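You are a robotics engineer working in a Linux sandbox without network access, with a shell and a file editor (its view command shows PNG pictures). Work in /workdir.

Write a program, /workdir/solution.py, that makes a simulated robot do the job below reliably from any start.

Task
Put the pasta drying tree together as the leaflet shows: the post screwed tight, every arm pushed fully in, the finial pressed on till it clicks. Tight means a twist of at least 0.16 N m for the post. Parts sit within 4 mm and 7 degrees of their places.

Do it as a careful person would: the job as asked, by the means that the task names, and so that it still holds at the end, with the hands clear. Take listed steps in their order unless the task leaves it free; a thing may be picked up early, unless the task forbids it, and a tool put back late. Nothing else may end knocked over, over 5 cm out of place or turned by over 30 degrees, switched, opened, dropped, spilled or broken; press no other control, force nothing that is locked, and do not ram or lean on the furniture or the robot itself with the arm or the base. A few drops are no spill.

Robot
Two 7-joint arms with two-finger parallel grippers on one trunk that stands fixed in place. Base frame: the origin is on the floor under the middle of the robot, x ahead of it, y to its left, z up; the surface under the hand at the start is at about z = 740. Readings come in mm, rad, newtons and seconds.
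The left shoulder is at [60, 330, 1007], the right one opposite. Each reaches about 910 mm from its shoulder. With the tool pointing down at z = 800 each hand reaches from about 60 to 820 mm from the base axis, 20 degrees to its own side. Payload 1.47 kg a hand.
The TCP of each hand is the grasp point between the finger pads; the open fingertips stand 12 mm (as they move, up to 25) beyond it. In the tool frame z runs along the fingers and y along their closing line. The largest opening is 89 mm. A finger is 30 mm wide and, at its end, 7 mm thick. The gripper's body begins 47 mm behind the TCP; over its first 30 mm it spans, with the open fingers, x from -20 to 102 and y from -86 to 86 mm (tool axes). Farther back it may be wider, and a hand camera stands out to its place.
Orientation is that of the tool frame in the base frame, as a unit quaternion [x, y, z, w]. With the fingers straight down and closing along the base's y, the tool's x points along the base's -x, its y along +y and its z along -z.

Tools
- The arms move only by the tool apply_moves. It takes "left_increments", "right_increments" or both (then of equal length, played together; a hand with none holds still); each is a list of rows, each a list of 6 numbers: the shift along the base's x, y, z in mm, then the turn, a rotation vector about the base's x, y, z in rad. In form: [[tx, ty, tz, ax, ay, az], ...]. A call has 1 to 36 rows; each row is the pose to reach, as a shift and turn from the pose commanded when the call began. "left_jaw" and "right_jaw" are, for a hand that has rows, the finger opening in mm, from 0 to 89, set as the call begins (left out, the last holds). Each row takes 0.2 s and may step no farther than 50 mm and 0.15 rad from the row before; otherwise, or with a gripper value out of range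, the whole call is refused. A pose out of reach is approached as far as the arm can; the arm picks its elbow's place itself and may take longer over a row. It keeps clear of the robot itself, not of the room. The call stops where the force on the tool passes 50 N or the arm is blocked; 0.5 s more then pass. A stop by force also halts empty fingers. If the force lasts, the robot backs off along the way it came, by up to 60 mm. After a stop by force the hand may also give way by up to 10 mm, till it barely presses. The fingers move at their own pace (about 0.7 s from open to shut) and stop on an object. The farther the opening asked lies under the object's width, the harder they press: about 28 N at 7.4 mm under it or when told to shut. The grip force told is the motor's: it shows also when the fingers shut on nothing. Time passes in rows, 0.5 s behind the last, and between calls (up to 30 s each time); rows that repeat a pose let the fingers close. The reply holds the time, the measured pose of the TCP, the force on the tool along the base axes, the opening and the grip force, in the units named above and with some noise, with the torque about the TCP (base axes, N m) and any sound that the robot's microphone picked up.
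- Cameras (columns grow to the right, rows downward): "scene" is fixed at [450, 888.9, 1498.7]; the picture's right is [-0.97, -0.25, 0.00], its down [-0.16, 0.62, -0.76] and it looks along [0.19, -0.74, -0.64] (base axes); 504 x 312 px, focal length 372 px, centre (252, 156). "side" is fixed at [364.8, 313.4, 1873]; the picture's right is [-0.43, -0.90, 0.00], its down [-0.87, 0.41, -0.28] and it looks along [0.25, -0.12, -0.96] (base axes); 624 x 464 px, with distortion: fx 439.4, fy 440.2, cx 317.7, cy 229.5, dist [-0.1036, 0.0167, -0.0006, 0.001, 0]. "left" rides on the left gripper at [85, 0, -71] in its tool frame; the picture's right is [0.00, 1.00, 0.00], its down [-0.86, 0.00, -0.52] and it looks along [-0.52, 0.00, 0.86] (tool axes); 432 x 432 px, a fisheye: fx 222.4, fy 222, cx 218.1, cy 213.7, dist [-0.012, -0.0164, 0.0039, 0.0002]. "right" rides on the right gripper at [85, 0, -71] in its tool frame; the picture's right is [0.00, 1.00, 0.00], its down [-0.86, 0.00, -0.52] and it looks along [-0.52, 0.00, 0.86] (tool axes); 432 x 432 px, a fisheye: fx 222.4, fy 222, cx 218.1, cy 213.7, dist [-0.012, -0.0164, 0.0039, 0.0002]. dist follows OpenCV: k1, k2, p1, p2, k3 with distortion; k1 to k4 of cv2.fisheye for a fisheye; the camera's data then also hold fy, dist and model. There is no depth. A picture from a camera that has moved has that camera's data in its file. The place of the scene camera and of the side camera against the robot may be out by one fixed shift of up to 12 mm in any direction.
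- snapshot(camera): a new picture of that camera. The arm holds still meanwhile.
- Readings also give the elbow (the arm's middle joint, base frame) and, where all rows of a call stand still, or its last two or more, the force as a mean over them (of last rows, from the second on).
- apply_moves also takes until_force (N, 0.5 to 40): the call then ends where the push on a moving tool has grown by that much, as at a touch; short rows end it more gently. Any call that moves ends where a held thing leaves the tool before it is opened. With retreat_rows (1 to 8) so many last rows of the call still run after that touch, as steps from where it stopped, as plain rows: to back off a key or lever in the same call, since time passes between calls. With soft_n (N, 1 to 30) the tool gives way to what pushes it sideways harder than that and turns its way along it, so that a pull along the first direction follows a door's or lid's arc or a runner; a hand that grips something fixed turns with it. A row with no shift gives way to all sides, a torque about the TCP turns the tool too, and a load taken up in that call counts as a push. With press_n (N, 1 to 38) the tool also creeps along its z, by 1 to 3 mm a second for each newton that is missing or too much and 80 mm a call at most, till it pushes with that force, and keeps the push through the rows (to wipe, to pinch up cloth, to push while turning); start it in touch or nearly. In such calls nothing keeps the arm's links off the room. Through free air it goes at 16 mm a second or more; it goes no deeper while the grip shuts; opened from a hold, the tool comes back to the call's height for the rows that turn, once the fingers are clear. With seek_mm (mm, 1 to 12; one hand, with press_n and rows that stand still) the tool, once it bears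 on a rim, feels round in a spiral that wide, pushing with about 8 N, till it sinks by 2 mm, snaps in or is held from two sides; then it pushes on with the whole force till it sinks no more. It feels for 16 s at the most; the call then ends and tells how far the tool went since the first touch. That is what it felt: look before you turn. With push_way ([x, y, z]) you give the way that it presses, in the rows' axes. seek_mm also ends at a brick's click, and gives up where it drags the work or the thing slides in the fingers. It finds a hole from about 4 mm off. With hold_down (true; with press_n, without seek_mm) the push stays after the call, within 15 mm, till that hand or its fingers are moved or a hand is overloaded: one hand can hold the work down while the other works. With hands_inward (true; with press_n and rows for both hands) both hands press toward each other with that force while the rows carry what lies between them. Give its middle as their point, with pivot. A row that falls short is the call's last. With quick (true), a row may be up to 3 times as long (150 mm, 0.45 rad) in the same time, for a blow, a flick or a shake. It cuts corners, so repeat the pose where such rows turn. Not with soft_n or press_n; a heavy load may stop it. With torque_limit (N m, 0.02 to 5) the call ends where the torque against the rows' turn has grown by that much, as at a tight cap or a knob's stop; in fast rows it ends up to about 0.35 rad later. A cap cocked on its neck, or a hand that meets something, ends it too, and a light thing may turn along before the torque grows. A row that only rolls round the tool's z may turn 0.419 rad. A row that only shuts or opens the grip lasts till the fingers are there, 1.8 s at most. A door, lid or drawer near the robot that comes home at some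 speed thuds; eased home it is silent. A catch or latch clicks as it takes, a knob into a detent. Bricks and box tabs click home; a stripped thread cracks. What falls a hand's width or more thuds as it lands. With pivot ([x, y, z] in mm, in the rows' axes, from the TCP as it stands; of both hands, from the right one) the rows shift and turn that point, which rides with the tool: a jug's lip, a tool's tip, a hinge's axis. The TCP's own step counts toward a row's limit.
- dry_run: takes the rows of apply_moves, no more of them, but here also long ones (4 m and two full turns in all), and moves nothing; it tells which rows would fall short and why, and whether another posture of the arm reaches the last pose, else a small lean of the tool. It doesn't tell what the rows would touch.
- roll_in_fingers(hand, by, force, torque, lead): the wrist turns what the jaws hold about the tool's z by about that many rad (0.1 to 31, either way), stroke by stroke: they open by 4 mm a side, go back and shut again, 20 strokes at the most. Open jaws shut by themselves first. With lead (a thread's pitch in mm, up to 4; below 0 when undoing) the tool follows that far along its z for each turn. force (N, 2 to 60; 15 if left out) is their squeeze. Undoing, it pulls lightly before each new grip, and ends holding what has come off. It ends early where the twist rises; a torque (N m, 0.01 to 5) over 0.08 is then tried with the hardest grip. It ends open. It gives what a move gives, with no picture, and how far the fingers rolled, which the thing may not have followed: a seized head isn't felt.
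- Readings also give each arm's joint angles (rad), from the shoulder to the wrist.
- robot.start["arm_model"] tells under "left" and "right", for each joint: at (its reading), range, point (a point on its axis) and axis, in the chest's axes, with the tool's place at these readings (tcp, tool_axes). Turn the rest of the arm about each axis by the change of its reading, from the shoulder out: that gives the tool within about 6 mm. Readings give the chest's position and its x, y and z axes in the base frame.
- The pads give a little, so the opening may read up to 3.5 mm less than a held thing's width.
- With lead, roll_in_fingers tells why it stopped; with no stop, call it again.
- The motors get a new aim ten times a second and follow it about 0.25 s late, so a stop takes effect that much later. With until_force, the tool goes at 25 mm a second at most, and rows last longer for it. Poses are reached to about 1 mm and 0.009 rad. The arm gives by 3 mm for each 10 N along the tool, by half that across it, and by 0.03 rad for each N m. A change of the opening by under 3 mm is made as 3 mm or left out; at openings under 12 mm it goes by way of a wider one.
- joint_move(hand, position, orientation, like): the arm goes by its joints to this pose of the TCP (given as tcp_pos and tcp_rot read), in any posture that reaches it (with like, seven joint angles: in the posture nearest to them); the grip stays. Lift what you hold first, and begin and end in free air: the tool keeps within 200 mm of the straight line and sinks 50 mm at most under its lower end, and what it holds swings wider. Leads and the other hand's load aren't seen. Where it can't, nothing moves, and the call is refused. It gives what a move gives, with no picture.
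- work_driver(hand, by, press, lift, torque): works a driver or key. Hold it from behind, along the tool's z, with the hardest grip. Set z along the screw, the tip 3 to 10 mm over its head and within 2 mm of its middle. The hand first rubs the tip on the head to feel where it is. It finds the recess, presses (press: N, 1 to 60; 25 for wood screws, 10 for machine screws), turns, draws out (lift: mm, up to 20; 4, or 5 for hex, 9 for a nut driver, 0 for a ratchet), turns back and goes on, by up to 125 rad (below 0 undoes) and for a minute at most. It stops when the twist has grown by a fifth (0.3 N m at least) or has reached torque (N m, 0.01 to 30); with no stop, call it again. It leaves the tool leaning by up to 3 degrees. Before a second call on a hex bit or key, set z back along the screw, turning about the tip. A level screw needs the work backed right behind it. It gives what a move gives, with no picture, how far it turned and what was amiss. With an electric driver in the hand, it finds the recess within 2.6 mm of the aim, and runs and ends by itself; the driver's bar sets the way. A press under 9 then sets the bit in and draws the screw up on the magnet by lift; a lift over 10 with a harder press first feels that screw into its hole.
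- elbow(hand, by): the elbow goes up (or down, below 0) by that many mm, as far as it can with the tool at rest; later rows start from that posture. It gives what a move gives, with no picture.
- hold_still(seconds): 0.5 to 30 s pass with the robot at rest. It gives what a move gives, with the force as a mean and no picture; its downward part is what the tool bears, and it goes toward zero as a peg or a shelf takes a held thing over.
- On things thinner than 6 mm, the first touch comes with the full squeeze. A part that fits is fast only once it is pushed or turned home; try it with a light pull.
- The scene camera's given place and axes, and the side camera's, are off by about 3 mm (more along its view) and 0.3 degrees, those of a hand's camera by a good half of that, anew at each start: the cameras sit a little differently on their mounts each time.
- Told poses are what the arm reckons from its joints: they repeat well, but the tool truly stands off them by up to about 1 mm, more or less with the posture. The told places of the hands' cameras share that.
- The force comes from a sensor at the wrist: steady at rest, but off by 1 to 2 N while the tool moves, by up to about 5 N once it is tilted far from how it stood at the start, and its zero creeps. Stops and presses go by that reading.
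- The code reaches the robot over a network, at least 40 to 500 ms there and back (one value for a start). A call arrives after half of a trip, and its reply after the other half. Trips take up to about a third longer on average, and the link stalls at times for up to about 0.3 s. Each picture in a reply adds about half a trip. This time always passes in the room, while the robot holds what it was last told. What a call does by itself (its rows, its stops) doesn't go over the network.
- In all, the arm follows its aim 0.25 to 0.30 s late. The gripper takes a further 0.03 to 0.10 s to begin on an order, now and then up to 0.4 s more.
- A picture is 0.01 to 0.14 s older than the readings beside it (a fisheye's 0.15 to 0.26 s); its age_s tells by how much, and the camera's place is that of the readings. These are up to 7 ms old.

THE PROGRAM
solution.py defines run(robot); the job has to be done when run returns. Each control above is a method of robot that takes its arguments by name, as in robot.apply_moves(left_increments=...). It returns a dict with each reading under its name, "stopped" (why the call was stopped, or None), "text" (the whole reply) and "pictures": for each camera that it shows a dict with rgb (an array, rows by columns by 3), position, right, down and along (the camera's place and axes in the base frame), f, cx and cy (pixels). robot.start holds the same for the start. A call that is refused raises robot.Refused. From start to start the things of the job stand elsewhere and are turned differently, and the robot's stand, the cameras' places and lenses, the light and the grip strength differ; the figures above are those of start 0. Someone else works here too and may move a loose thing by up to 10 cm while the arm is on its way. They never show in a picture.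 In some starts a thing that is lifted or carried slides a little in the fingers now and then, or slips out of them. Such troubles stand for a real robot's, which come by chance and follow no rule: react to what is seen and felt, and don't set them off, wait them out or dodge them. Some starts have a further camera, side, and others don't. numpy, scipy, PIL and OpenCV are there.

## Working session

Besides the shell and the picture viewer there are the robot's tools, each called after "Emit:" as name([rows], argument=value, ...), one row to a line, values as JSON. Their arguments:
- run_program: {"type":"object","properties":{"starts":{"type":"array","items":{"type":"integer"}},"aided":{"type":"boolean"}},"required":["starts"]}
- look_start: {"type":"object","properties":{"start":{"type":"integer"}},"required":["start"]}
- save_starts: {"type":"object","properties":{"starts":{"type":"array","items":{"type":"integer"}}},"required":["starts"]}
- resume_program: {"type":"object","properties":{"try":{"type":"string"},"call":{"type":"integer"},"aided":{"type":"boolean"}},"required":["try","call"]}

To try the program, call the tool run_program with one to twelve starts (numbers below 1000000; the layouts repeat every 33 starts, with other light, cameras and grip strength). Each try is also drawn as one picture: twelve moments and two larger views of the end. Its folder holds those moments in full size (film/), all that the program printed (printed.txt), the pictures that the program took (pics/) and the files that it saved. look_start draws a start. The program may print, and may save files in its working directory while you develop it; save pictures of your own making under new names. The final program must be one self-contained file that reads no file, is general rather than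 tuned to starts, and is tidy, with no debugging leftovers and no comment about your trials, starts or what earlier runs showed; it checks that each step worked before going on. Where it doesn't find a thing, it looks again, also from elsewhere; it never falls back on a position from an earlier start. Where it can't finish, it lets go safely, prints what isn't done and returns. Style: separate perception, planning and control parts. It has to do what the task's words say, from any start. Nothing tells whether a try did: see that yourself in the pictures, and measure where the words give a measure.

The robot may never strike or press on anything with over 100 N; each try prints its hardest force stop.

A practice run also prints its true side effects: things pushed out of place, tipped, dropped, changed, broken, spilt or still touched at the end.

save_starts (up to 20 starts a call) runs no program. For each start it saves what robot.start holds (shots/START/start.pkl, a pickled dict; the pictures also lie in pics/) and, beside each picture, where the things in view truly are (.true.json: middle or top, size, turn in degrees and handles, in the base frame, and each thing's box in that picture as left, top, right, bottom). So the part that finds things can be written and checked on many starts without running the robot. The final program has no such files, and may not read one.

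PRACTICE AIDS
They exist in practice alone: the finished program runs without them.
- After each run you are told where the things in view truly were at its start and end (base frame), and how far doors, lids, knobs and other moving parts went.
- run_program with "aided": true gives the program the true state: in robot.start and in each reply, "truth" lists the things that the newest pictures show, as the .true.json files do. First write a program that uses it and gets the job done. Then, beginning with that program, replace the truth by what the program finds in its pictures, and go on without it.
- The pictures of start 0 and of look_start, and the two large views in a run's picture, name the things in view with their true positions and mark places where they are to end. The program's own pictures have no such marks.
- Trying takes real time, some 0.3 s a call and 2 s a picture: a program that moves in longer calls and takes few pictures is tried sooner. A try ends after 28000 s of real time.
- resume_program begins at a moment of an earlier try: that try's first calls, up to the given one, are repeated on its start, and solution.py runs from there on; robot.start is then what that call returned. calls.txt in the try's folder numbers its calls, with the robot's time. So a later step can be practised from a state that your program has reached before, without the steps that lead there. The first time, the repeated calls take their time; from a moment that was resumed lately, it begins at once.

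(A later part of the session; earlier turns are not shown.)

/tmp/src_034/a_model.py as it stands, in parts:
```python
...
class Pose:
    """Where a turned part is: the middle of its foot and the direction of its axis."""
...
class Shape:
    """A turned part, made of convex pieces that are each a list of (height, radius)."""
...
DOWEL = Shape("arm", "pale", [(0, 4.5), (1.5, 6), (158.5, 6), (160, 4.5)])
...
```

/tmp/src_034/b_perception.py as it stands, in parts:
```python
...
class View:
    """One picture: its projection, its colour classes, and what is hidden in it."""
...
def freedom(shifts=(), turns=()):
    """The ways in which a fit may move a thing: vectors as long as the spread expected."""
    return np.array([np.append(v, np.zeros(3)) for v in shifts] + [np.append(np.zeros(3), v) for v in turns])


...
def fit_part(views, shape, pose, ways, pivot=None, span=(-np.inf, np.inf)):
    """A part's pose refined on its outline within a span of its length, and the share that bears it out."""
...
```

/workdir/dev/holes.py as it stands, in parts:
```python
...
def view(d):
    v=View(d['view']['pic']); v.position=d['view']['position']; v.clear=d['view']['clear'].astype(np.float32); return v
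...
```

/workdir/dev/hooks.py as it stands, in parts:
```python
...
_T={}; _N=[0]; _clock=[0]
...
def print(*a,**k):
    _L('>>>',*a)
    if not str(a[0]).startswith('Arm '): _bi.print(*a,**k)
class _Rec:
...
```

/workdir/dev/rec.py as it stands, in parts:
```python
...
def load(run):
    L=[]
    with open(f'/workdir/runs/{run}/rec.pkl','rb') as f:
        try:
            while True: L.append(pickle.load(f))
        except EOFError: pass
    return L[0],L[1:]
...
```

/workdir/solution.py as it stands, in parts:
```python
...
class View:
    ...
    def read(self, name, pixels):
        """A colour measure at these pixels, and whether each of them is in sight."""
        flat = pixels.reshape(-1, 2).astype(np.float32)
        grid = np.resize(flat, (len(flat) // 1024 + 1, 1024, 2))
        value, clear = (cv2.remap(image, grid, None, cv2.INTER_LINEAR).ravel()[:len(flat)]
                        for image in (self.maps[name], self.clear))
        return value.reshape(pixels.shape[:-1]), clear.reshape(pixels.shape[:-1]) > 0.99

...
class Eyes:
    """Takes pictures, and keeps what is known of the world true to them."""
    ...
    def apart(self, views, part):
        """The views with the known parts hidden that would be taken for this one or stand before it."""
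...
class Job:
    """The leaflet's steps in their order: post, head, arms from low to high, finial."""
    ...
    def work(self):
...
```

View /workdir/v/m.png

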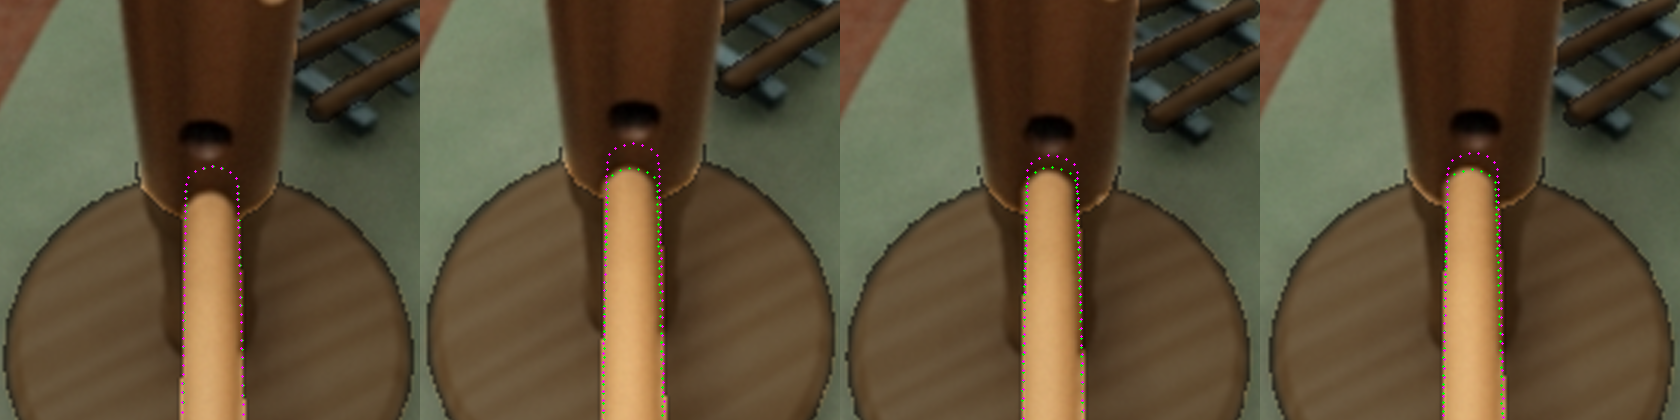

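```bash
cd /workdir/dev; grep -c "fit arm share 0.[0-4]" ../runs/034_*/log.txt | tr '\n' ' '; cat > g_held.py <<'E'
import sys,types,pickle,numpy as np,copy,io,contextlib
out=[]
for run in sys.argv[2:]:
    src=open(f'/workdir/runs/{run}/solution.py').read().split('exec(compile(open("/workdir/dev/hooks.py")')[0]
    M=types.ModuleType('M'); sys.modules['M']=M; exec(compile(src,'sol','exec'),M.__dict__); exec(compile(open('/workdir/dev/hooks.py').read(),'hooks','exec'),M.__dict__)
    M._T['logfile']='/tmp/replay_%s.log'%sys.argv[1]
    mh=M.Eyes.measure_held
    def g(s,hand,view,touched=False,mh=mh,M=M,run=run):
        if hand.part.shape is M.DOWEL:
            v=s.apart([view],hand.part)[0]; p=hand.held_pose
            rec=dict(run=run,n=M._N[0],pic=M._T['pic'],pos=view.position,clear=view.clear>0.5,masked=v.clear>0.5,foot=p.foot,axis=p.axis,R=hand.rotation,p=hand.position,touched=touched,
                     truth=[t for t in M._T['all'] if 'arm' in t['name']])
            mh(s,hand,view,touched); p=hand.held_pose; rec['after']=(p.foot,p.axis); out.append(rec)
        else: mh(s,hand,view,touched)
    M.Eyes.measure_held=g
    try:
        with contextlib.redirect_stdout(io.StringIO()): M.Job(M._Rec(None,run)).work()
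    except SystemExit as e: print(run,e)
    print(run,len(out),flush=True)
pickle.dump(out,open('/tmp/held_%s.pkl'%sys.argv[1],'wb'))
E
export OMP_NUM_THREADS=1; (timeout 560 python3 g_held.py a 034_start6{1,2,3,4,5,6} > /tmp/ga.txt 2>&1 &); timeout 560 python3 g_held.py b 034_start6{7,8,9} 034_start7{0,1,2}; sleep 15; cat /tmp/ga.txt
```

```text
../runs/034_start61/log.txt:4 ../runs/034_start62/log.txt:4 ../runs/034_start63/log.txt:4 ../runs/034_start64/log.txt:4 ../runs/034_start65/log.txt:7 ../runs/034_start66/log.txt:3 ../runs/034_start67/log.txt:4 ../runs/034_start68/log.txt:3 ../runs/034_start69/log.txt:5 ../runs/034_start70/log.txt:8 ../runs/034_start71/log.txt:5 ../runs/034_start72/log.txt:6 034_start67 8
034_start68 16
034_start69 24
034_start70 35
034_start71 43
034_start72 52
034_start61 8
034_start62 16
034_start63 24
034_start64 36
034_start65 45
034_start66 55
```

```bash
cd /workdir && cat src/a_model.py
```

```text
"""Assemble a wooden pasta drying tree with a two-armed robot.

The program has five parts: the model of the kit and the gripper, perception,
planning, control, and the job itself. Lengths are in mm, angles in rad, and
places in the robot's base frame unless a name says otherwise.
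"""
import copy
import heapq
import itertools
from collections import Counter
from dataclasses import dataclass, replace
from functools import partial

import cv2
import numpy as np
from scipy.spatial.distance import cdist
from scipy.spatial.transform import Rotation

# =============================================================================
# Model: geometry helpers, the kit and the gripper
# =============================================================================

X, Y, UP = np.eye(3)
SIDES = ("left", "right")


class Setback(Exception):
    """A step did not work out; it may be tried again."""


class Refusal(Setback):
    """The robot would not do what was asked, and has not moved."""


class Slip(Setback):
    """A part has left the fingers, its foot being at this place."""

    def __init__(self, part, place):
        super().__init__(f"the {part.shape.name} slipped out of the fingers")
        self.part, self.place = part, place


def unit(vector):
    vector = np.asarray(vector, float)
    return vector / (np.linalg.norm(vector, axis=-1, keepdims=True) + 1e-12)


def length(vector):
    return np.linalg.norm(vector, axis=-1)


def wrap(angle):
    return (angle + np.pi) % (2 * np.pi) - np.pi


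def ramp(value, low, high):
    return np.clip((value - low) / (high - low), 0.0, 1.0)


def level(heading):
    """The horizontal unit vector with this heading."""
    return np.stack([np.cos(heading), np.sin(heading), np.zeros_like(heading)], -1)


def heading_of(vector):
    return np.arctan2(vector[..., 1], vector[..., 0])


def at_height(point, z):
    return np.array([point[0], point[1], z])


def turn(vector):
    return Rotation.from_rotvec(vector).as_matrix()


def turn_vector(rotation):
    return Rotation.from_matrix(rotation).as_rotvec()


def turn_onto(start, goal):
    """The shortest rotation that takes one direction to another."""
    normal = np.cross(start, goal)
    return turn(unit(normal) * np.arctan2(length(normal), start @ goal))


def frame(z, y):
    """The rotation with this z axis and a y axis as near to y as may be."""
    x, z = np.broadcast_arrays(unit(np.cross(y, z)), unit(z))
    return np.stack([x, np.cross(z, x), z], -1)


def pointing(heading, tilt):
    """A hand that leans from straight down toward its camera's heading (or away, below 0)."""
    return frame(level(heading) * np.sin(tilt) - UP * np.cos(tilt), level(heading - np.pi / 2))


@dataclass(frozen=True, eq=False)
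class Pose:
    """Where a turned part is: the middle of its foot and the direction of its axis."""
    foot: np.ndarray
    axis: np.ndarray

    def point(self, along):
        return self.foot + np.multiply.outer(along, self.axis)

    def moved(self, rotation, shift):
        return Pose(rotation @ self.foot + shift, rotation @ self.axis)

    def seen_from(self, rotation, origin):
        return Pose(rotation.T @ (self.foot - origin), rotation.T @ self.axis)

    def shifted(self, shift):
        return Pose(self.foot + shift, self.axis)

    def turned(self, vector, along):
        """The pose after a turn about a point of the axis."""
        axis = turn(vector) @ self.axis
        return Pose(self.point(along) - along * axis, axis)

    def reversed(self, span):
        return Pose(self.point(span), -self.axis)

    @property
    def upright(self):
        return self.axis[2] > 0.9

    @property
    def rotation(self):
        return frame(self.axis, Y if self.upright else UP)


class Shape:
    """A turned part, made of convex pieces that are each a list of (height, radius)."""

    def __init__(self, name, colour, *pieces, body=None):
        self.name, self.colour = name, colour
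        self.pieces = [np.array(piece, float) for piece in pieces]
        self.length, self.radius = np.vstack(self.pieces).max(0)
        self.body = body or self.length     # the length that looks the same end for end

    def radius_at(self, along):
        return np.max([np.interp(along, *piece.T, left=0, right=0) for piece in self.pieces], 0)

    def clouds(self, pose):
        """For each piece, points whose convex hull it is."""
        angles = np.linspace(0, 2 * np.pi, 96 if self.radius > 50 else 48, endpoint=False)
        ring = level(angles) @ turn_onto(UP if pose.axis[2] > 0 else -UP, pose.axis).T
        return [np.vstack([pose.point(along) + radius * ring for along, radius in piece])
                for piece in self.pieces]


TABLE = 740.0
BASE = Shape("base", "pale", [(4, 95), (16.5, 95), (26, 87)])
POST = Shape("post", "pale", [(0, 21), (16, 21), (22, 18)], [(22, 18), (88, 18)],
             [(88, 18), (94, 21), (110, 21)], [(110, 11), (131, 11), (134, 8)], body=110)
HEAD = Shape("head", "dark", [(0, 21), (162, 21)], [(162, 5), (172, 5)], body=162)
FINIAL = Shape("finial", "pale", [(0, 15), (3.5, 15), (8, 11.5)], [(8, 11.5), (12, 11.5)],
               [(12, 11.5), (17, 14.6), (21, 15.8), (24, 16), (27, 15.5), (30, 13.8), (33, 10.6), (36, 4)])
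DOWEL = Shape("arm", "pale", [(0, 4.5), (1.5, 6), (158.5, 6), (160, 4.5)])
FITTED_DOWEL = Shape("arm", "bright", [(30, 6), (158.5, 6), (160, 4.5)])    # what stands out of the head

BASE_TOP = TABLE + 26
SHOULDER = BASE_TOP + 110            # of the screwed-in post; the head stands on it
HEAD_TOP = SHOULDER + 162
THREAD_TURNS, THREAD_LENGTH = 4, 5.0
STUD_LENGTH, TENON_LENGTH, PEG_LENGTH = 12.0, 24.0, 10.0
HOLE_HEIGHTS = 35.5 + 16.0 * np.arange(8)           # over the head's foot
HOLE_ANGLES = np.radians(135.0) * np.arange(8)      # from the lowest hole
HOLE_RADIUS, HOLE_DEPTH = 6.5, 30.0
ARM_START = HEAD.radius - HOLE_DEPTH                # inner end of a fitted arm, from the axis
ARM_DROOP = 0.033                                   # of a fitted arm, by the play in its hole
REST_HEIGHT = TABLE + 20                            # of an arm's axis on its rest
LEAFLET_WIDTH, LEAFLET_HEIGHT, LEAFLET_LEAN = 420.0, 265.0, 134.0

# How each part can rest: the height of its middle and whether it lies. The usual way comes first.
# From the third on, the part rests on the base or, if it is an arm, on other arms.
RESTING = {
    BASE: [(TABLE + 13, False)],
    HEAD: [(TABLE + 86, False), (TABLE + 21, True), (BASE_TOP + 21, True)],
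    POST: [(TABLE + 21, True), (TABLE + 67, False), (BASE_TOP + 21, True)],
    DOWEL: [(REST_HEIGHT, True), (TABLE + 6, True), (BASE_TOP + 6, True)],
    FINIAL: [(TABLE + 18, False), (TABLE + 16, True), (BASE_TOP + 18, False), (BASE_TOP + 16, True)],
}

FINGER_WIDTH, FINGER_THICKNESS = 30.0, 7.0
CAMERA_IN_TOOL = np.array([85.0, 0.0, -71.0])
CAMERA_TILT = np.radians(31)         # of a hand whose camera looks straight down


def fingertip(opening):
    """How far the fingertips stand beyond the TCP; they swing on links as they shut."""
    return np.sqrt(55.0 ** 2 - (opening / 2 - 9) ** 2) - 30.0


def finger_balls(opening):
    """Balls (x, y, z, radius) in the tool frame that cover the fingers and their links."""
    y, z = opening / 2, fingertip(opening)
    one = [(x, y + 3.5, z - 3.5, 3.5) for x in (-12, -4, 4, 12)]
    one += [(x, y + 6, z - back, 6) for x in (-9.5, 0, 9.5) for back in (13, 23, 33)]
    one += [(0, y + 14, z - 46, 14), (0, y + 26, z - 61, 16), (0, y / 2 + 36, z / 2 - 76, 18)]
    return np.vstack([one, np.multiply(one, (1, -1, 1, 1))])


BODY_BALLS = np.array([(0, y, -64, 22) for y in (-36, -12, 12, 36)]
                      + [(0, -24, -102, 40), (0, 24, -102, 40), (0, 0, -145, 48)], float)
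CAMERA_BALLS = np.array([(86, 0, -78, 23), (66, 0, -106, 14), (48, 0, -124, 14)], float)


def hand_balls(opening):
    return np.vstack([finger_balls(opening), BODY_BALLS, CAMERA_BALLS])


def part_balls(shape, pose):
    along = np.linspace(shape.radius, shape.length - shape.radius, int(shape.length / shape.radius / 1.5) + 1)
    return np.column_stack([pose.point(along), np.full(len(along), 1.2 * shape.radius)])


def place_balls(balls, rotation, position):
    """Balls of the tool frame in the base frame; the poses may be stacked."""
    centres = balls[:, :3] @ np.swapaxes(rotation, -1, -2) + position[..., None, :]
    return np.concatenate([centres, np.broadcast_to(balls[:, 3:], centres.shape[:-1] + (1,))], -1)


@dataclass(frozen=True, eq=False)
class Solid:
    """A box (three half sizes) or a cylinder about its z (radius, half length), with the room it needs."""
    centre: np.ndarray
    rotation: np.ndarray
    half: tuple
    room: float

    def gap(self, balls):
        local = (balls[..., :3] - self.centre) @ self.rotation
        if len(self.half) == 2:
            local = np.stack([length(local[..., :2]), local[..., 2]], -1)
        over = np.abs(local) - self.half
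        return length(np.maximum(over, 0)) + np.minimum(over.max(-1), 0) - balls[..., 3] - self.room


@dataclass(eq=False)
class Part:
    shape: Shape
    pose: Pose = None               # None while its place is not known
    state: str = "loose"            # or "held", or "fitted"
    hole: int = None                # of a fitted arm
    astray: bool = False            # whether it may rest in an unusual way
    doubted: bool = False           # whether a close look has failed to find it at its place

    def lose(self):
        self.state, self.pose, self.hole, self.astray = "loose", None, None, True

    @property
    def middle(self):
        return self.pose.point(self.shape.length / 2)

    def stands_out(self, pose):
        """How far along its axis this pose lies beyond the part's own."""
        return (pose.foot - self.pose.foot) @ self.pose.axis

    def clouds(self):
        return (self.shape if self.hole is None else FITTED_DOWEL).clouds(self.pose)

    def solids(self, room):
        return [Solid(self.pose.point((piece[0, 0] + piece[-1, 0]) / 2), self.pose.rotation,
                      (piece[:, 1].max(), (piece[-1, 0] - piece[0, 0]) / 2), room)
                for piece in self.shape.pieces]


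class World:
    """What is known of the table and the things on it."""

    def __init__(self):
        self.front, self.wall, self.slope = 300.0, 950.0, 0.0
        self.leaflet = None
        self.base, self.post, self.head, self.finial = (Part(shape) for shape in (BASE, POST, HEAD, FINIAL))
        self.arms = [Part(DOWEL) for _ in HOLE_HEIGHTS]
        self.slots = []             # poses of arms on the rests, also of those taken since
        self.hole_heading = None    # of the lowest hole in the fitted head
        self.mirages = []           # (shape, middle) of finds that a close look has not borne out

    @property
    def kit(self):
        return [self.base, self.head, self.post, *self.arms, self.finial]

    def parts(self, *states):
        return [part for part in self.kit if part.state in states and part.pose is not None]

    def tree(self):
        return [self.base] + self.parts("fitted")

    def fitted_arms(self):
        return [arm for arm in self.arms if arm.state == "fitted"]

    def loose_top(self):
        """The height over which a hand passes anything loose, wherever that has been put."""
        return TABLE + (185 if self.head.state == "loose" else 75)

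    def on_axis(self, z):
        return at_height(self.base.pose.foot, z)

    def arm_pose(self, hole, heading=None):
        """The pose of an arm that is fully in this hole, as the head stands or while the hole has this heading."""
        heading = self.hole_heading + HOLE_ANGLES[hole] if heading is None else heading
        return Pose(self.on_axis(SHOULDER + HOLE_HEIGHTS[hole]) + ARM_START * level(heading), level(heading))

    def place_tree(self, middle):
        """Put the base here, and with it all that is fitted to it."""
        self.base.pose = Pose(at_height(middle, TABLE), UP)
        for part, z in ((self.post, BASE_TOP), (self.head, SHOULDER), (self.finial, HEAD_TOP)):
            if part.state == "fitted":
                part.pose = Pose(self.on_axis(z), UP)
        self.turn_head(self.hole_heading)

    def catch(self, part, place):
        """A part that slips out right over its pin is taken to be on it, until a look or a touch tells otherwise."""
        due = [other for other in (self.post, self.head, self.finial) if other.state != "fitted"][:1]
        if part in due and self.base.pose is not None and length((place - self.base.pose.foot)[:2]) < 8:
            part.state = "fitted"
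            self.place_tree(self.base.pose.foot)

    def turn_head(self, hole_heading):
        self.hole_heading = hole_heading
        for arm in self.fitted_arms():
            seat = self.arm_pose(arm.hole)
            arm.pose = Pose(seat.foot, unit(seat.axis - ARM_DROOP * UP))

    def inside_table(self, spots):
        """How far spots are from the table's front edge and from the wall."""
        x = spots[..., 0] - self.slope * spots[..., 1]
        return np.minimum(x - self.front, self.wall - x)

    def rests(self):
        solids = []
        for slot in self.slots:
            rotation, middle = frame(UP, np.cross(UP, slot.axis)), slot.point(DOWEL.length / 2)
            solids.append(Solid(at_height(middle, TABLE), rotation, (56, 24, 5), 0.5))
            solids += [Solid(at_height(middle + side * slot.axis, TABLE), rotation, (7, 24, 21), 1.5)
                       for side in (-56, 56)]
        return solids

    def furniture(self):
        solids = [Solid(np.array([self.wall + 500, 0, TABLE]), turn(-np.arctan(self.slope) * UP),
                        (500, 2000, 2000), 25)]
        if self.leaflet is not None:
            edge, heading = self.leaflet
            rise = LEAFLET_LEAN * level(heading) + LEAFLET_HEIGHT * UP
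            rotation = frame(rise, level(heading + np.pi / 2))
            solids.append(Solid(edge + rise / 2 + 50 * rotation[:, 0], rotation,
                                (50, LEAFLET_WIDTH / 2, length(rise) / 2), 10))
        return solids
```

```bash
cd /workdir/dev; cat > t_held3.py <<'E'
from common import *
H=pickle.load(open('/tmp/held_a.pkl','rb'))+pickle.load(open('/tmp/held_b.pkl','rb'))
BR=Shape("arm","bright",[(0, 4.5), (1.5, 6), (158.5, 6), (160, 4.5)])
def fit(d,shape,mask,span=30):
    v=View(d['pic']); v.position=d['pos']; v.clear=d[mask].astype(np.float32); x,y,z=d['R'].T; axis=d['axis']; touched=d['touched']
    across,pitch=(1.0,0.06) if touched else (0.3,0.006)
    ways=freedom([(0.3 if touched else 2.5)*axis,0.4*y,across*np.cross(axis,y)],[pitch*y,0.005*x,0.005*z])
    p,s=fit_part([v],shape,Pose(d['foot'],axis),ways,d['p'],(-1,span)); m=p.foot-d['foot']
    return [m@axis,m@y,m[2],s]
R=[]
for d in H:
    r=[fit(d,DOWEL,'masked'),fit(d,DOWEL,'clear'),fit(d,BR,'clear')]; R.append(r)
    if d['touched'] or min(x[3] for x in r)<0.75 or abs(np.array(r)[:,:3]-r[0][:3]).max()>0.8: print(d['run'][-2:],d['n'],'T' if d['touched'] else ' ',*[np.round(x,1) for x in r])
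R=np.array(R); ok=R[:,0,3]>.8
for k in (1,2): print((R[ok,k]-R[ok,0]).mean(0).round(2),(R[ok,k]-R[ok,0]).std(0).round(2))
E
python3 t_held3.py; grep -h "short.*arm" ../runs/034_start6[456]/log.txt | awk '$4>6' 
```

```text
61 125   [ 0.7 -0.1 -0.1  1. ] [ 0.4 -0.  -0.1  0.6] [ 0.7 -0.2 -0.1  1. ]
63 143   [ 0.7  0.2 -0.1  1. ] [ 0.6  0.2 -0.1  0.5] [ 0.7  0.1 -0.1  1. ]
63 172   [ 1.4  0.  -0.1  1. ] [ 1.4  0.1 -0.1  0.7] [ 1.2  0.  -0.1  1. ]
64 155   [ 0.2 -0.2 -0.   1. ] [ 0.1 -0.1 -0.   0.7] [ 0.5 -0.3 -0.1  0.9]
64 268   [ 0.  -0.1 -0.   0.6] [ 0.  -0.  -0.   0.6] [ 0.  -0.1 -0.   0.6]
64 272 T [ 1.6  0.1 -8.6  1. ] [ 1.6  0.1 -8.6  1. ] [ 1.6  0.1 -8.5  1. ]
64 305 T [ 0.8 -0.3 -4.7  1. ] [ 0.8 -0.3 -4.6  1. ] [ 0.8 -0.3 -4.8  1. ]
64 334   [ 0.  -0.1 -0.   0.5] [ 0.  -0.1 -0.   0.6] [ 0.  -0.1 -0.   0.6]
64 338 T [ 1.5 -0.  -7.8  1. ] [ 1.5 -0.1 -7.8  1. ] [ 1.5 -0.1 -7.7  1. ]
64 367   [ 3.4 -0.2 -0.3  0.7] [ 3.3 -0.1 -0.3  0.8] [ 4.  -0.  -0.3  0.8]
64 371 T [ 0.9 -0.2 -4.7  1. ] [ 0.8 -0.2 -4.7  1. ] [ 0.8 -0.1 -4.6  1. ]
65 192 T [ 1.  -0.2 -5.8  1. ] [ 1.  -0.2 -5.7  0.9] [ 1.  -0.2 -5.6  1. ]
66 170   [ 3.3 -0.1 -0.3  0.8] [ 3.4 -0.  -0.3  0.5] [ 3.8 -0.1 -0.3  0.7]
66 174 T [ 1.3 -0.  -7.   1. ] [-0.1  0.   0.5  0.4] [ 1.2 -0.  -6.7  0.7]
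66 256 T [ 1.   0.1 -5.4  1. ] [ 1.   0.1 -5.4  1. ] [ 0.9  0.1 -5.3  1. ]
67 145   [ 0.2 -0.4 -0.   0.9] [ 0.1 -0.4 -0.   0.5] [ 0.1 -0.4 -0.   0.9]
68 152   [ 0.5  0.  -0.1  1. ] [ 0.2 -0.  -0.   0.5] [ 1.1 -0.  -0.1  1. ]
69 157   [-0.3 -0.2  0.   1. ] [-0.3 -0.2  0.   0.5] [-0.3 -0.4  0.   1. ]
69 186   [ 0.8 -0.1 -0.1  1. ] [ 0.8 -0.1 -0.1  0.7] [ 0.6 -0.2 -0.1  1. ]
70 126   [ 0.   0.1 -0.   0. ] [ 4.5 -0.6 -0.4  0.5] [ 2.9 -0.6 -0.3  0.7]
70 130 T [ 1.5 -0.1 -8.   0. ] [ 1.5 -0.9 -7.8  0.6] [ 1.4 -0.9 -7.7  1. ]
70 163   [ 3.7 -0.2 -0.3  0. ] [ 3.7 -0.8 -0.4  0.9] [ 3.8 -0.9 -0.3  1. ]
70 167 T [ 0.9 -0.3 -5.4  0.9] [ 0.8 -0.7 -4.8  0.8] [ 0.8 -0.8 -4.8  1. ]
71 157   [ 1.1  0.2 -0.1  0.9] [ 1.   0.3 -0.1  0.7] [ 0.7  0.2 -0.1  1. ]
72 210   [ 1.2 -0.2 -0.1  1. ] [ 1.1 -0.1 -0.1  0.5] [ 0.9 -0.2 -0.1  1. ]
72 237   [ 4.3 -0.1 -0.3  0.7] [ 4.2 -0.1 -0.3  0.4] [ 4.5 -0.2 -0.4  0.5]
72 241 T [ 1.1 -0.3 -6.1  1. ] [ 1.1 -0.3 -6.1  0.6] [ 1.1 -0.2 -6.   0.7]
[-0.05  0.    0.08 -0.07] [0.14 0.05 0.75 0.14]
[-0.08 -0.04  0.02 -0.01] [0.21 0.1  0.07 0.05]
[270 483]     short 29.6 arm
[303 534]     short 33.2 arm
[336 585]     short 28.6 arm
[369 638]     short 31.7 arm
[190 369]     short 34.3 arm
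[172 328]     short 34.8 arm
[254 468]     short 34.0 arm
```

```bash
cd /workdir && sed -n 1,330p src/c_planning.py
```

```text
# =============================================================================
# Planning
# =============================================================================

ALL_ROUND = np.radians(np.arange(0, 360, 15.0))
STAGE, HOVER, GOAL = 0, 2, 5        # places on a way down
SKEWS = (-0.3, 0.3, -0.55, 0.55)    # of the jaws against a lying part that is out of reach otherwise
ARM_GRIP = 106.0                    # how far from its tip an arm is held for fitting


class Arm:
    """One arm's kinematics, for many postures at once."""

    def __init__(self, start, side):
        model = start["arm_model"][side]
        chest, origin = np.array(start["chest axes"], float).T, np.array(start["chest position"], float)
        self.zero = np.array(model["at"], float)
        self.low, self.high = np.array(model["range"], float).T + [[0.15], [-0.15]]
        self.low[3] = 0.62                                  # short of a straight elbow
        self.points = np.array(model["point"]) @ chest.T + origin
        self.axes = unit(np.array(model["axis"]) @ chest.T)
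        self.tcp = chest @ model["tcp"] + origin
        self.tool = Rotation.from_matrix(chest @ np.array(model["tool_axes"]).T).as_matrix()
        self.shoulder = self.points[1]
        self.roll_sign = np.sign(self.axes[6] @ self.tool[:, 2])

    def forward(self, joints):
        """Tool rotations and positions, and the joints' points and axes."""
        change = joints - self.zero
        rotation, shift = np.tile(np.eye(3), (len(joints), 1, 1)), np.zeros((len(joints), 3))
        points, axes = [], []
        for point, axis, angle in zip(self.points, self.axes, change.T[:, :, None, None]):
            points.append(rotation @ point + shift)
            axes.append(rotation @ axis)
            skew = np.cross(np.eye(3), axis)
            rotation = rotation @ (np.eye(3) + np.sin(angle) * skew + (1 - np.cos(angle)) * (skew @ skew))
            shift = points[-1] - rotation @ point
        return rotation @ self.tool, rotation @ self.tcp + shift, np.stack(points, 1), np.stack(axes, 1)

    def solve(self, joints, rotations, positions, steps):
        """Follow tool poses with the least joint motion, as the robot does; also tells which got there."""
        for _ in range(steps):
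            rotation, position, points, axes = self.forward(joints)
            error = np.hstack([(positions - position) / 300, turn_vector(rotations @ rotation.swapaxes(1, 2))])
            reached = length(error) < 0.005
            if reached.all():
                break
            slopes = np.concatenate([np.cross(axes, position[:, None] - points) / 300, axes], 2)
            change = (slopes @ np.linalg.solve(slopes.swapaxes(1, 2) @ slopes + 2e-3 * np.eye(6),
                                               error[..., None]))[..., 0]
            joints = joints + change / np.maximum(1, np.abs(change).max(1, keepdims=True) / 0.45)
        return joints, reached

    def strain(self, joints):
        """How awkward postures are; infinite beyond the joints' ranges."""
        room = np.minimum(joints - self.low, self.high - joints)
        cost = 1.5 * (ramp(room, 0.4, 0) ** 2).sum(1) + np.abs(joints) @ (0.05, 0, 0.25, 0, 0.15, 0, 0)
        return np.where(room.min(1) > 0, cost, np.inf)

    def postures(self, rotations, positions):
        """For each tool pose, a few elbow-up postures that take it, and whether they do."""
        bearing = heading_of(positions - 200 * rotations[..., 2] - self.shoulder) * self.axes[0, 2]
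        seeds = np.array([(-0.6 * swing, 0.3, swing, 1.5, 0, 1.2, 0) for swing in (0, -0.7, 0.7)])
        joints = (seeds + np.multiply.outer(bearing, np.eye(7)[0])[:, None]).reshape(-1, 7)
        rotations, positions = np.repeat(rotations, 3, 0), np.repeat(positions, 3, 0)
        local = self.forward(joints)[0].swapaxes(1, 2) @ rotations
        joints[:, 6] += self.roll_sign * np.arctan2(local[:, 1, 0] - local[:, 0, 1], local[:, 0, 0] + local[:, 1, 1])
        joints, reached = self.solve(joints, rotations, positions, 16)
        joints[:, ::2] = wrap(joints[:, ::2])
        return joints.reshape(-1, 3, 7), reached.reshape(-1, 3)

    def balls(self, joints, tool_balls):
        """Balls in the base frame that cover the links, the hand and what it holds."""
        rotation, position, points, axes = self.forward(joints)
        shoulder, upper, elbow, wrist, flange = (points[:, index] for index in (1, 2, 3, 4, 6))
        forearm = axes[:, 4] * np.sign(((wrist - elbow) * axes[:, 4]).sum(1, keepdims=True))
        centres = [shoulder + part * (upper - shoulder) for part in (0, 0.3, 0.55, 0.8)] + [elbow]
        centres += [wrist - back * forearm for back in (280, 210, 140, 70, 0)]
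        centres += [flange - back * rotation[..., 2] for back in (97, 48)]
        radii = np.tile([105.0, 90, 62, 70, 115, 70, 55, 60, 85, 85, 60, 45], (len(joints), 1))
        return np.concatenate([np.dstack([np.stack(centres, 1), radii]),
                               place_balls(tool_balls, rotation, position)], 1)


class Space:
    """What an arm must keep clear of. It may come close to the parts in near, and touch those in without."""

    def __init__(self, world, other_arm, near=(), without=()):
        self.other_arm = other_arm
        self.close = [Solid((TABLE - 500) * UP, np.eye(3), (3000, 3000, 500), 1)] + world.rests()
        self.wary = world.furniture()
        for part in world.parts("loose", "fitted"):
            if part in without:
                continue
            if part in near or (part.shape is DOWEL and part.state == "loose"):
                self.close += part.solids(1 if part in near else 2.5)
            else:
                self.wary += part.solids(5)

    def gaps(self, balls):
        """The least gap of each set of balls to anything, and to the things to be wary of."""
        flat = balls.reshape(-1, 4)
        to_arm = (cdist(flat[:, :3], self.other_arm[:, :3]) - self.other_arm[:, 3]).min(1) - flat[:, 3] - 12
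        wary = np.minimum(self.least_gap(self.wary, flat), to_arm).reshape(balls.shape[:-1]).min(-1)
        return np.minimum(wary, self.least_gap(self.close, flat).reshape(balls.shape[:-1]).min(-1)), wary

    @staticmethod
    def least_gap(solids, balls, far=60.0):
        least = np.full(len(balls), far)
        for solid in solids:
            near = length(balls[:, :3] - solid.centre) - balls[:, 3] < length(solid.half) + solid.room + far
            least[near] = np.minimum(least[near], solid.gap(balls[near]))
        return least


@dataclass(frozen=True, eq=False)
class Path:
    """Tool positions to go through at one rotation, and the postures at the first and the last of them."""
    cost: float
    index: int
    rotation: np.ndarray
    positions: np.ndarray
    first: np.ndarray
    last: np.ndarray


def choose_path(hand, space, tool_balls, rotations, tracks, costs):
    """The best of many tracks, each with its rotation and cost, that is in reach and clear; or None."""
    arm = hand.arm
    wrists = tracks - 247 * rotations[:, None, :, 2]
    index = np.flatnonzero((length(wrists - arm.shoulder).max(1) < 715) & np.isfinite(costs))
    if len(index):
        gaps, berths = space.gaps(place_balls(tool_balls, rotations[index, None], tracks[index]))
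        clear = gaps.min(1) > 0
        index, costs = index[clear], (costs[index] + ramp(berths.min(1), 30, 0))[clear]
    if not len(index):
        return None
    first, reached = arm.postures(rotations[index], tracks[index, 0])
    index, costs = (np.repeat(values, 3)[reached.ravel()] for values in (index, costs))
    first = joints = first[reached]
    strain = np.zeros(len(first))
    for step in range(tracks.shape[1]):
        if len(index):
            joints, reached = arm.solve(joints, rotations[index], tracks[index, step], 10)
            gaps, berths = space.gaps(arm.balls(joints, tool_balls[:0]))
            strain = np.maximum(strain, arm.strain(joints) + ramp(berths, 40, 0))
            keep = reached & (gaps > 0) & np.isfinite(strain)
            index, costs, first, joints, strain = (a[keep] for a in (index, costs, first, joints, strain))
    if not len(index):
        return None
    costs = costs + strain + 0.06 * np.abs(first - hand.joints).sum(1)
    best = costs.argmin()
    return Path(costs[best], index[best], rotations[index[best]], tracks[index[best]], first[best], joints[best])


def plan_travel(world, hand, start, goal, space, tool_balls, rng):
    """Postures that lead from one posture to another in straight, clear joint moves, or None.

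    The hand stays over all loose things or over the lower of its two ends, and a load keeps over the table.
    """
    arm, ends = hand.arm, np.array([start, goal])
    end_balls = arm.balls(ends, tool_balls)
    end_gaps = space.gaps(end_balls)[0]
    floor = min(world.loose_top(), (end_balls[..., 2] - end_balls[..., 3]).min()) - 20

    def clear(a, b):
        joints = np.linspace(a, b, int(np.abs(b - a) @ (40, 40, 30, 30, 20, 20, 8)) + 3)
        balls = arm.balls(joints, tool_balls)
        needed = np.minimum(25, (end_gaps - 3 + 50 * cdist(joints, ends)).min(1))
        return (space.gaps(balls)[0] > needed).all() and (balls[..., 2] - balls[..., 3]).min() > floor

    if clear(start, goal):
        return split_travel(arm, [start, goal])
    blends = start + np.multiply.outer(np.linspace(0, 1, 5), goal - start)
    rotations, positions = arm.forward(blends)[:2]
    inward = unit((arm.shoulder - positions) * (1, 1, 0))
    nodes = [ends, [hand.lookout], blends[rng.integers(5, size=30)] + rng.normal(0, 0.35, (30, 7))]
    for up, back in ((70, 0), (60, 70), (160, 0), (160, 60), (160, 170), (280, 0), (280, 150)):
        joints, reached = arm.solve(blends, rotations, positions + up * UP + back * inward, 12)
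        nodes.append(joints[reached])
    nodes = np.vstack(nodes)
    usable = (space.gaps(arm.balls(nodes, tool_balls))[0] > 20) & np.isfinite(arm.strain(nodes))
    nodes = np.vstack([ends, nodes[2:][usable[2:]]])
    costs = cdist(nodes, nodes, "chebyshev") + 0.3 * cdist(nodes, nodes) + 0.5
    if hand.part:
        costs[:, 2:] += 3 * ramp(world.inside_table(arm.forward(nodes[2:])[1]), 50, -10)
    queue, reached = [(0.0, 0.0, [0])], set()
    while queue:
        _, cost, route = heapq.heappop(queue)
        if route[-1] in reached or (len(route) > 1 and not clear(*nodes[route[-2:]])):
            continue
        if route[-1] == 1:
            return split_travel(arm, nodes[route])
        reached.add(route[-1])
        for node in set(range(len(nodes))) - reached:
            so_far = cost + costs[route[-1], node]
            heapq.heappush(queue, (so_far + costs[node, 1] * (node != 1), so_far, route + [node]))
    return None


def split_travel(arm, postures):
    """The same joint path in pieces that each keep near a straight line, as a joint move must."""
    pieces = []
    for a, b in zip(postures[:-1], postures[1:]):
        track = arm.forward(np.linspace(a, b, 15))[1]
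        stray = length(track - np.linspace(track[0], track[-1], 15)).max()
        if stray > 130 or track[:, 2].min() < track[[0, -1], 2].min() - 30:
            pieces += split_travel(arm, [a, (a + b) / 2, b])
        else:
            pieces.append(b)
    return pieces


@dataclass(frozen=True)
class Hold:
    """A way to take a part between the pads."""
    along: float        # where on its axis
    width: float        # how thick it is there
    opening: float      # of the jaws on the way in
    tilt: float         # of the hand, in degrees
    drop: float         # how far the pads' lowest corner is under that place
    sense: int = 0      # of a lying part: whether the camera is toward its top (1) or its foot (-1)
    skew: float = 0.0   # of the jaws against a lying part, which turns as they shut
    cost: float = 0.0

    def pad_point(self):
        """The point of the tool that goes onto the part's axis."""
        sine, cosine = abs(np.sin(np.radians(self.tilt))), np.cos(np.radians(self.tilt))
        inward = min(FINGER_WIDTH / 2, self.drop / (2 * sine + 1e-9))
        return np.array([np.sign(self.tilt) * (inward - FINGER_WIDTH / 2), 0,
                         fingertip(self.width) - (self.drop - inward * sine) / cosine])

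    def in_hand(self):
        """The part's pose in the tool frame, once it is held."""
        rotation = pointing(0.0, np.radians(self.tilt))
        axis = rotation.T @ (self.sense * X if self.sense else UP)
        return Pose(self.pad_point() - self.along * axis, axis)

    def centred(self, pose):
        """A part's pose in the tool frame after the jaws have shut on it."""
        axis = unit(pose.axis * (1, 0, 1))
        return Pose(pose.point(self.along) * (1, 0, 1) - self.along * axis, axis)

    def tool_poses(self, pose):
        """The rotations and positions of the tool that give this hold, and what each costs."""
        if self.sense:
            rolls = np.radians([0, -8, 8, -16, 16, -24, 24])
            plain = pointing(heading_of(self.sense * pose.axis), np.radians(self.tilt))
            rotations = turn(self.skew * UP) @ turn(np.outer(rolls, pose.axis)) @ plain
            costs = 3 * np.abs(rolls)
        else:
            rotations = pointing(ALL_ROUND, np.radians(self.tilt))
            costs = np.zeros(len(rotations))
        return rotations, pose.point(self.along) - rotations @ self.pad_point(), costs + self.cost


def holds_for(part, purpose):
    """Ways to take a part as it stands or lies, cheapest first: to "fit" it or only to "shift" it."""
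    shape, holds = part.shape, []
    if shape is BASE:
        holds = [Hold(36, 8, 30, tilt, 7.5, cost=abs(tilt) / 30) for tilt in (0, 12, 24, -15)]
    elif shape is DOWEL and purpose == "fit":
        holds = [Hold(along, 12, 28, tilt, drop, sense, cost=abs(tilt - 45) / 20 + (11 - drop) / 4)
                 for tilt in (45, 35, 55) for drop in (11, 8, 4.5)
                 for along, sense in ((DOWEL.length - ARM_GRIP, 1), (ARM_GRIP, -1))]
    elif shape is DOWEL:
        holds = [Hold(80 + off, 12, 28, tilt, drop, sense, cost=abs(tilt) / 15 + abs(off) / 30 + (9 - drop) / 5)
                 for tilt in (0, 10, -10, 25, 45, 60) for off in (0, -25, 25, -68, 68) for drop in (9, 4)
                 for sense in (1, -1)]
        holds += [Hold(80 + off, 12, 64, tilt, 4, sense, skew, cost=4 + tilt / 60 + abs(off) / 30 + 2 * abs(skew))
                  for tilt in (40, 60) for off in (0, -45, 45) for sense in (1, -1) for skew in SKEWS + (-0.9, 0.9)]
    elif part.pose.upright:
        along, width = {POST: (102, 42), HEAD: (144, 42), FINIAL: (24, 32)}[shape]
        drop = 14 if shape is HEAD else 11
        holds = [Hold(along, width, width + 24, tilt, drop, cost=abs(tilt - 5) / 45)
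                 for tilt in (0, 15, -15, 30, 45, -35, 58)]
    else:
        along, width = {POST: (55, 36), HEAD: (95, 42), FINIAL: (24, 32)}[shape]
        drops = (11,) if shape is FINIAL else (15, 10)
        if purpose == "fit":
            holds = [Hold(along, width, width + 26, tilt, drop, -int(np.sign(tilt)),
                          cost=abs(tilt - 45) / 60 + (drops[0] - drop) / 8)
                     for tilt in (45, 32, 58, -22) for drop in drops]
        else:
            places = [(along, width, 0)] + [(end, 42, 3) for end in {POST: (10, 100), HEAD: (45, 125)}.get(shape, ())]
            tilts = (0, 25, 45, 60) + ((-22, -35) if shape is FINIAL else ())
            holds = [Hold(along, width, 86 if skew else width + 26, tilt, drop, sense, skew,
                          cost=cost + abs(tilt) / 60 + (drops[0] - drop) / 8 + 2 * abs(skew))
                     for along, width, cost in places for tilt in tilts for drop in drops
                     for sense in (1, -1) for skew in (0,) + SKEWS]
    return sorted(holds, key=lambda hold: hold.cost)


def way_back(rotations):
    """The direction in which a hand leaves a grasp: in the plane of its pads, between up and backward."""
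    closing = rotations[..., 1]
    return unit(unit(UP - closing * closing[..., 2:]) - rotations[..., 2])


def tool_pose(in_hand, pose, closing):
    """The tool's rotation and position that give a held part this pose, its jaws along closing."""
    rotation = frame(pose.axis, closing) @ frame(in_hand.axis, Y).T
    return rotation, pose.foot - rotation @ in_hand.foot


def pushed_arm():
    """The pose, in the tool frame, of an arm whose outer end the shut fingers push with their edge."""
    outward = pointing(0.0, np.pi / 4).T @ -X
    return Pose(np.array([FINGER_WIDTH / 2, 0, fingertip(0)]) - DOWEL.length * outward, outward)


PUSHING = pushed_arm()


def tip_first(shape, in_hand):
    """An arm is the same at both ends; call the end that stands out before the fingers its foot."""
    return in_hand.reversed(shape.length) if shape is DOWEL and in_hand.axis[0] > 0 else in_hand


def way_down(positions, backs, stage, hover):
    """Tracks down to tool positions along these directions, from a stage by way of a hover height."""
    stage = max(stage, hover)
    rises = np.array([stage, (stage + hover) / 2, hover, 0.6 * hover, 0.25 * hover, 0])
    return positions[:, None] + rises[:, None] * (backs / backs[..., 2:])[..., None, :]


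def holder_height(world):
    """The height of the TCP of a hand that holds the head by its top and can turn over the fitted arms."""
    tops = [arm.pose.foot[2] + DOWEL.radius + 2 + fingertip(2 * HEAD.radius) for arm in world.fitted_arms()]
    return max([HEAD_TOP + 4] + tops)
```

```bash
cd /workdir/runs; cat ../dev/ed.py; for s in 66 72; do echo "--- $s"; grep -n -B4 -A12 "slipped" 034_start$s/log.txt | cut -c1-170 | sed 's/STOP stopped in row.*/STOP/' | grep -v snap; grep triangulated 034_start$s/log.txt; done
```

```text
class Ed:
    def __init__(s,p): s.p='/workdir/'+p
    def __call__(s,a,b):
        t=open(s.p).read(); assert t.count(a)>=1,('MISSING',a); open(s.p,'w').write(t.replace(a,b))
A,B,C,D,E,H,M=(Ed(p) for p in ('src/a_model.py','src/b_perception.py','src/c_planning.py','src/d_control.py','src/e_task.py','dev/hooks.py','dev/mock.py'))
--- 66
49-[24 50]   L 1 [731.7 197.9 769.9] F [ 0.4 -0.2 -0.2] Tz 0.01 w 35.1  
50-[25 51]   L 2 [731.6 198.2 787.7] F [ 0.2 -0.1 -1.3] Tz 0.0 w 35.1  
51-[26 54]   L 9 [726.3 223.6 949. ] F [ 0.2 -0.1 -1.3] Tz 0.0 w 35.1  
52-[27 56]   L J [693.4 193.8 937. ] F [ 0.  -0.8  0.3] Tz 0.01 w 0.0 STOP stopped (left hand): the held thing left the tool; the commanded pose  HEARD thud Jerr 1.74
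53:[27 56] >>> Setback: the post slipped out of the fingers.
54-[27 56] == take_stock
55-[28 58]   L 1 [694.4 195.6 936.7] F [-0.1  0.  -0.2] Tz 0.01 w 54.1  
56-[29 61]   L J [ 353.6  290.4 1144.8] F [ 0.3 -0.2 -0.3] Tz 0.02 w 54.1   Jerr 0.01
59-[31 61]     find post 761 | 1.79 [701.2 164.9] ERR [-0.8  0.9  0. ]
60-[31 61]     find post 807 | 1.00 [675.8 123.1] ERR [-26.2 -40.9  46. ] | 0.92 [678.2 124.3] ERR [-23.8 -39.7  46. ]
61-[31 61]     find post 787
62-[31 61] == inspect
63-[32 65]   L J [618.5 201.7 825. ] F [-0.1 -0.1 -0.6] Tz 0.03 w 54.1   Jerr 0.01
65-[34 67]   L J [647.1 166.3 885.9] F [ 0.2 -0.1 -0.6] Tz 0.02 w 54.1   Jerr 0.01
--
458-[303 560]   R 16 [ 561.8 -317.5  777.8] F [ 0.3 -0.4  0. ] Tz 0.02 w 29.6 until_=4  
459-[304 561]   R 1 [ 561.9 -317.6  777.9] F [ 0.3 -0.6  0. ] Tz 0.01 w 11.7  
460-[305 562]   R 2 [ 562.2 -318.   795.8] F [ 0.1 -0.4 -0.1] Tz 0.0 w 11.7  
461-[306 564]   R 4 [ 567.2 -345.1  844.1] F [ 0.1 -0.3  0.1] Tz 0.0 w 0.0 STOP
462:[306 564] >>> Setback: the arm slipped out of the fingers.
463-[306 564] == take_stock
464-[307 565]   L 1 [ 544.7    0.5 1042.1] F [ 0.3 -0.2 -0.1] Tz -0.02 w 60.1  
465-[308 566]   L 3 [ 543.9    0.5 1083.1] F [ 0.3 -0.3  0.1] Tz -0.02 w 60.1  
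466-[309 567]   R 1 [ 567.6 -345.3  844.1] F [-0.1 -0.3  0. ] Tz -0.02 w 29.9  
467-[310 571]   L J [ 353.4  290.3 1145.1] F [0.7 0.  0.2] Tz 0.0 w 60.1   Jerr 0.01
468-[311 574]   R J [ 353.6 -289.3 1146.6] F [ 0.8  0.2 -0.4] Tz -0.03 w 29.9   Jerr 0.01
471-[313 574]     find arm 760 | 1.91 [ 562.5 -317.5] ERR [-1.5  0.5  2. ] | 0.93 [ 585.9 -420.4] ERR [  21.9 -102.4    2. ]
472-[313 574]     find arm 746 | 1.84 [ 567.  -317.7] ERR [  3.    0.3 -12. ] | 0.86 [ 588.4 -425.1] ERR [  24.4 -107.1  -12. ]
473-[313 574]     find arm 772 | 1.74 [ 558.8 -318.6] ERR [-5.2 -0.6 14. ] | 0.88 [ 720.  -572.5] ERR [ 156.  -254.5   14. ]
474-[313 574]     armpattern 94 was 95 [0.4 0.2 0.2 0.3 0.4]
[36 68]     triangulated post [702.8 164.8 761. ] [49.1 87.1  0. ] ERR [0.8 0.8 0. ]
[317 583]     triangulated arm [ 562.6 -318.1  757.1] [-18.   97.2 -15. ] ERR [-1.4 -0.1 -0.9]
--- 72
251-[173 345]   R 1 [ 503.1   68.6 1041.7] F [-0.4 -0.1  0.2] Tz -0.01 w 42.0  
252-[174 348]   R 15 [ 502.6   68.7 1041.7] F [-1.8  0.3  1. ] Tz 0.0 w 42.0  
253-[175 349]   R 1 [ 502.6   68.6 1041.7] F [-1.4  0.4  3.3] Tz -0.01 w 42.0  
254-[176 352]   L 7 [457.1 248.8 927.9] F [-0.2 -0.6  0.2] Tz 0.09 w 0.0 STOP
255:[176 352] >>> Setback: the arm slipped out of the fingers.
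256-[176 352] == take_stock
257-[177 353]   L 1 [457.2 248.9 927.9] F [-0.2 -0.4  0.4] Tz 0.07 w 30.0  
258-[178 355]   L 7 [424.8 368.3 929. ] F [-0.2 -0.8 -0.1] Tz 0.09 w 30.0  
259-[179 356]   R 1 [ 502.4   68.8 1041.9] F [-0.4  0.   0.3] Tz -0.01 w 59.9  
260-[180 358]   R 3 [ 502.7   68.7 1083.1] F [-0.4  0.1  0.3] Tz -0.01 w 59.9  
261-[181 361]   L J [ 353.7  290.2 1145.5] F [-0.4 -0.4 -0.2] Tz 0.09 w 30.0   Jerr 0.01
262-[182 364]   R J [ 353.4 -291.1 1145.1] F [-0.3 -0.7  0.4] Tz 0.02 w 59.9   Jerr 0.02
265-[184 364]     find arm 760 | 1.67 [454.4 241. ] ERR [  2.4 -14.   14. ] | 0.89 [ 502.  -535.9] ERR [-160.  -311.9    0. ]
266-[184 364]     find arm 746 | 1.96 [452.5 254.9] ERR [ 0.5 -0.1  0. ] | 0.90 [ 493.3 -542.8] ERR [-168.7 -318.8  -14. ]
267-[184 364]     find arm 772 | 1.13 [457.3 225. ] ERR [  5.3 -30.   26. ] | 0.83 [437.2 304.3] ERR [-14.8  49.3  26. ]
[188 373]     triangulated arm [452.3 255.4 746. ] [-24.6  96.9   0. ] ERR [0.3 0.4 0. ]
```

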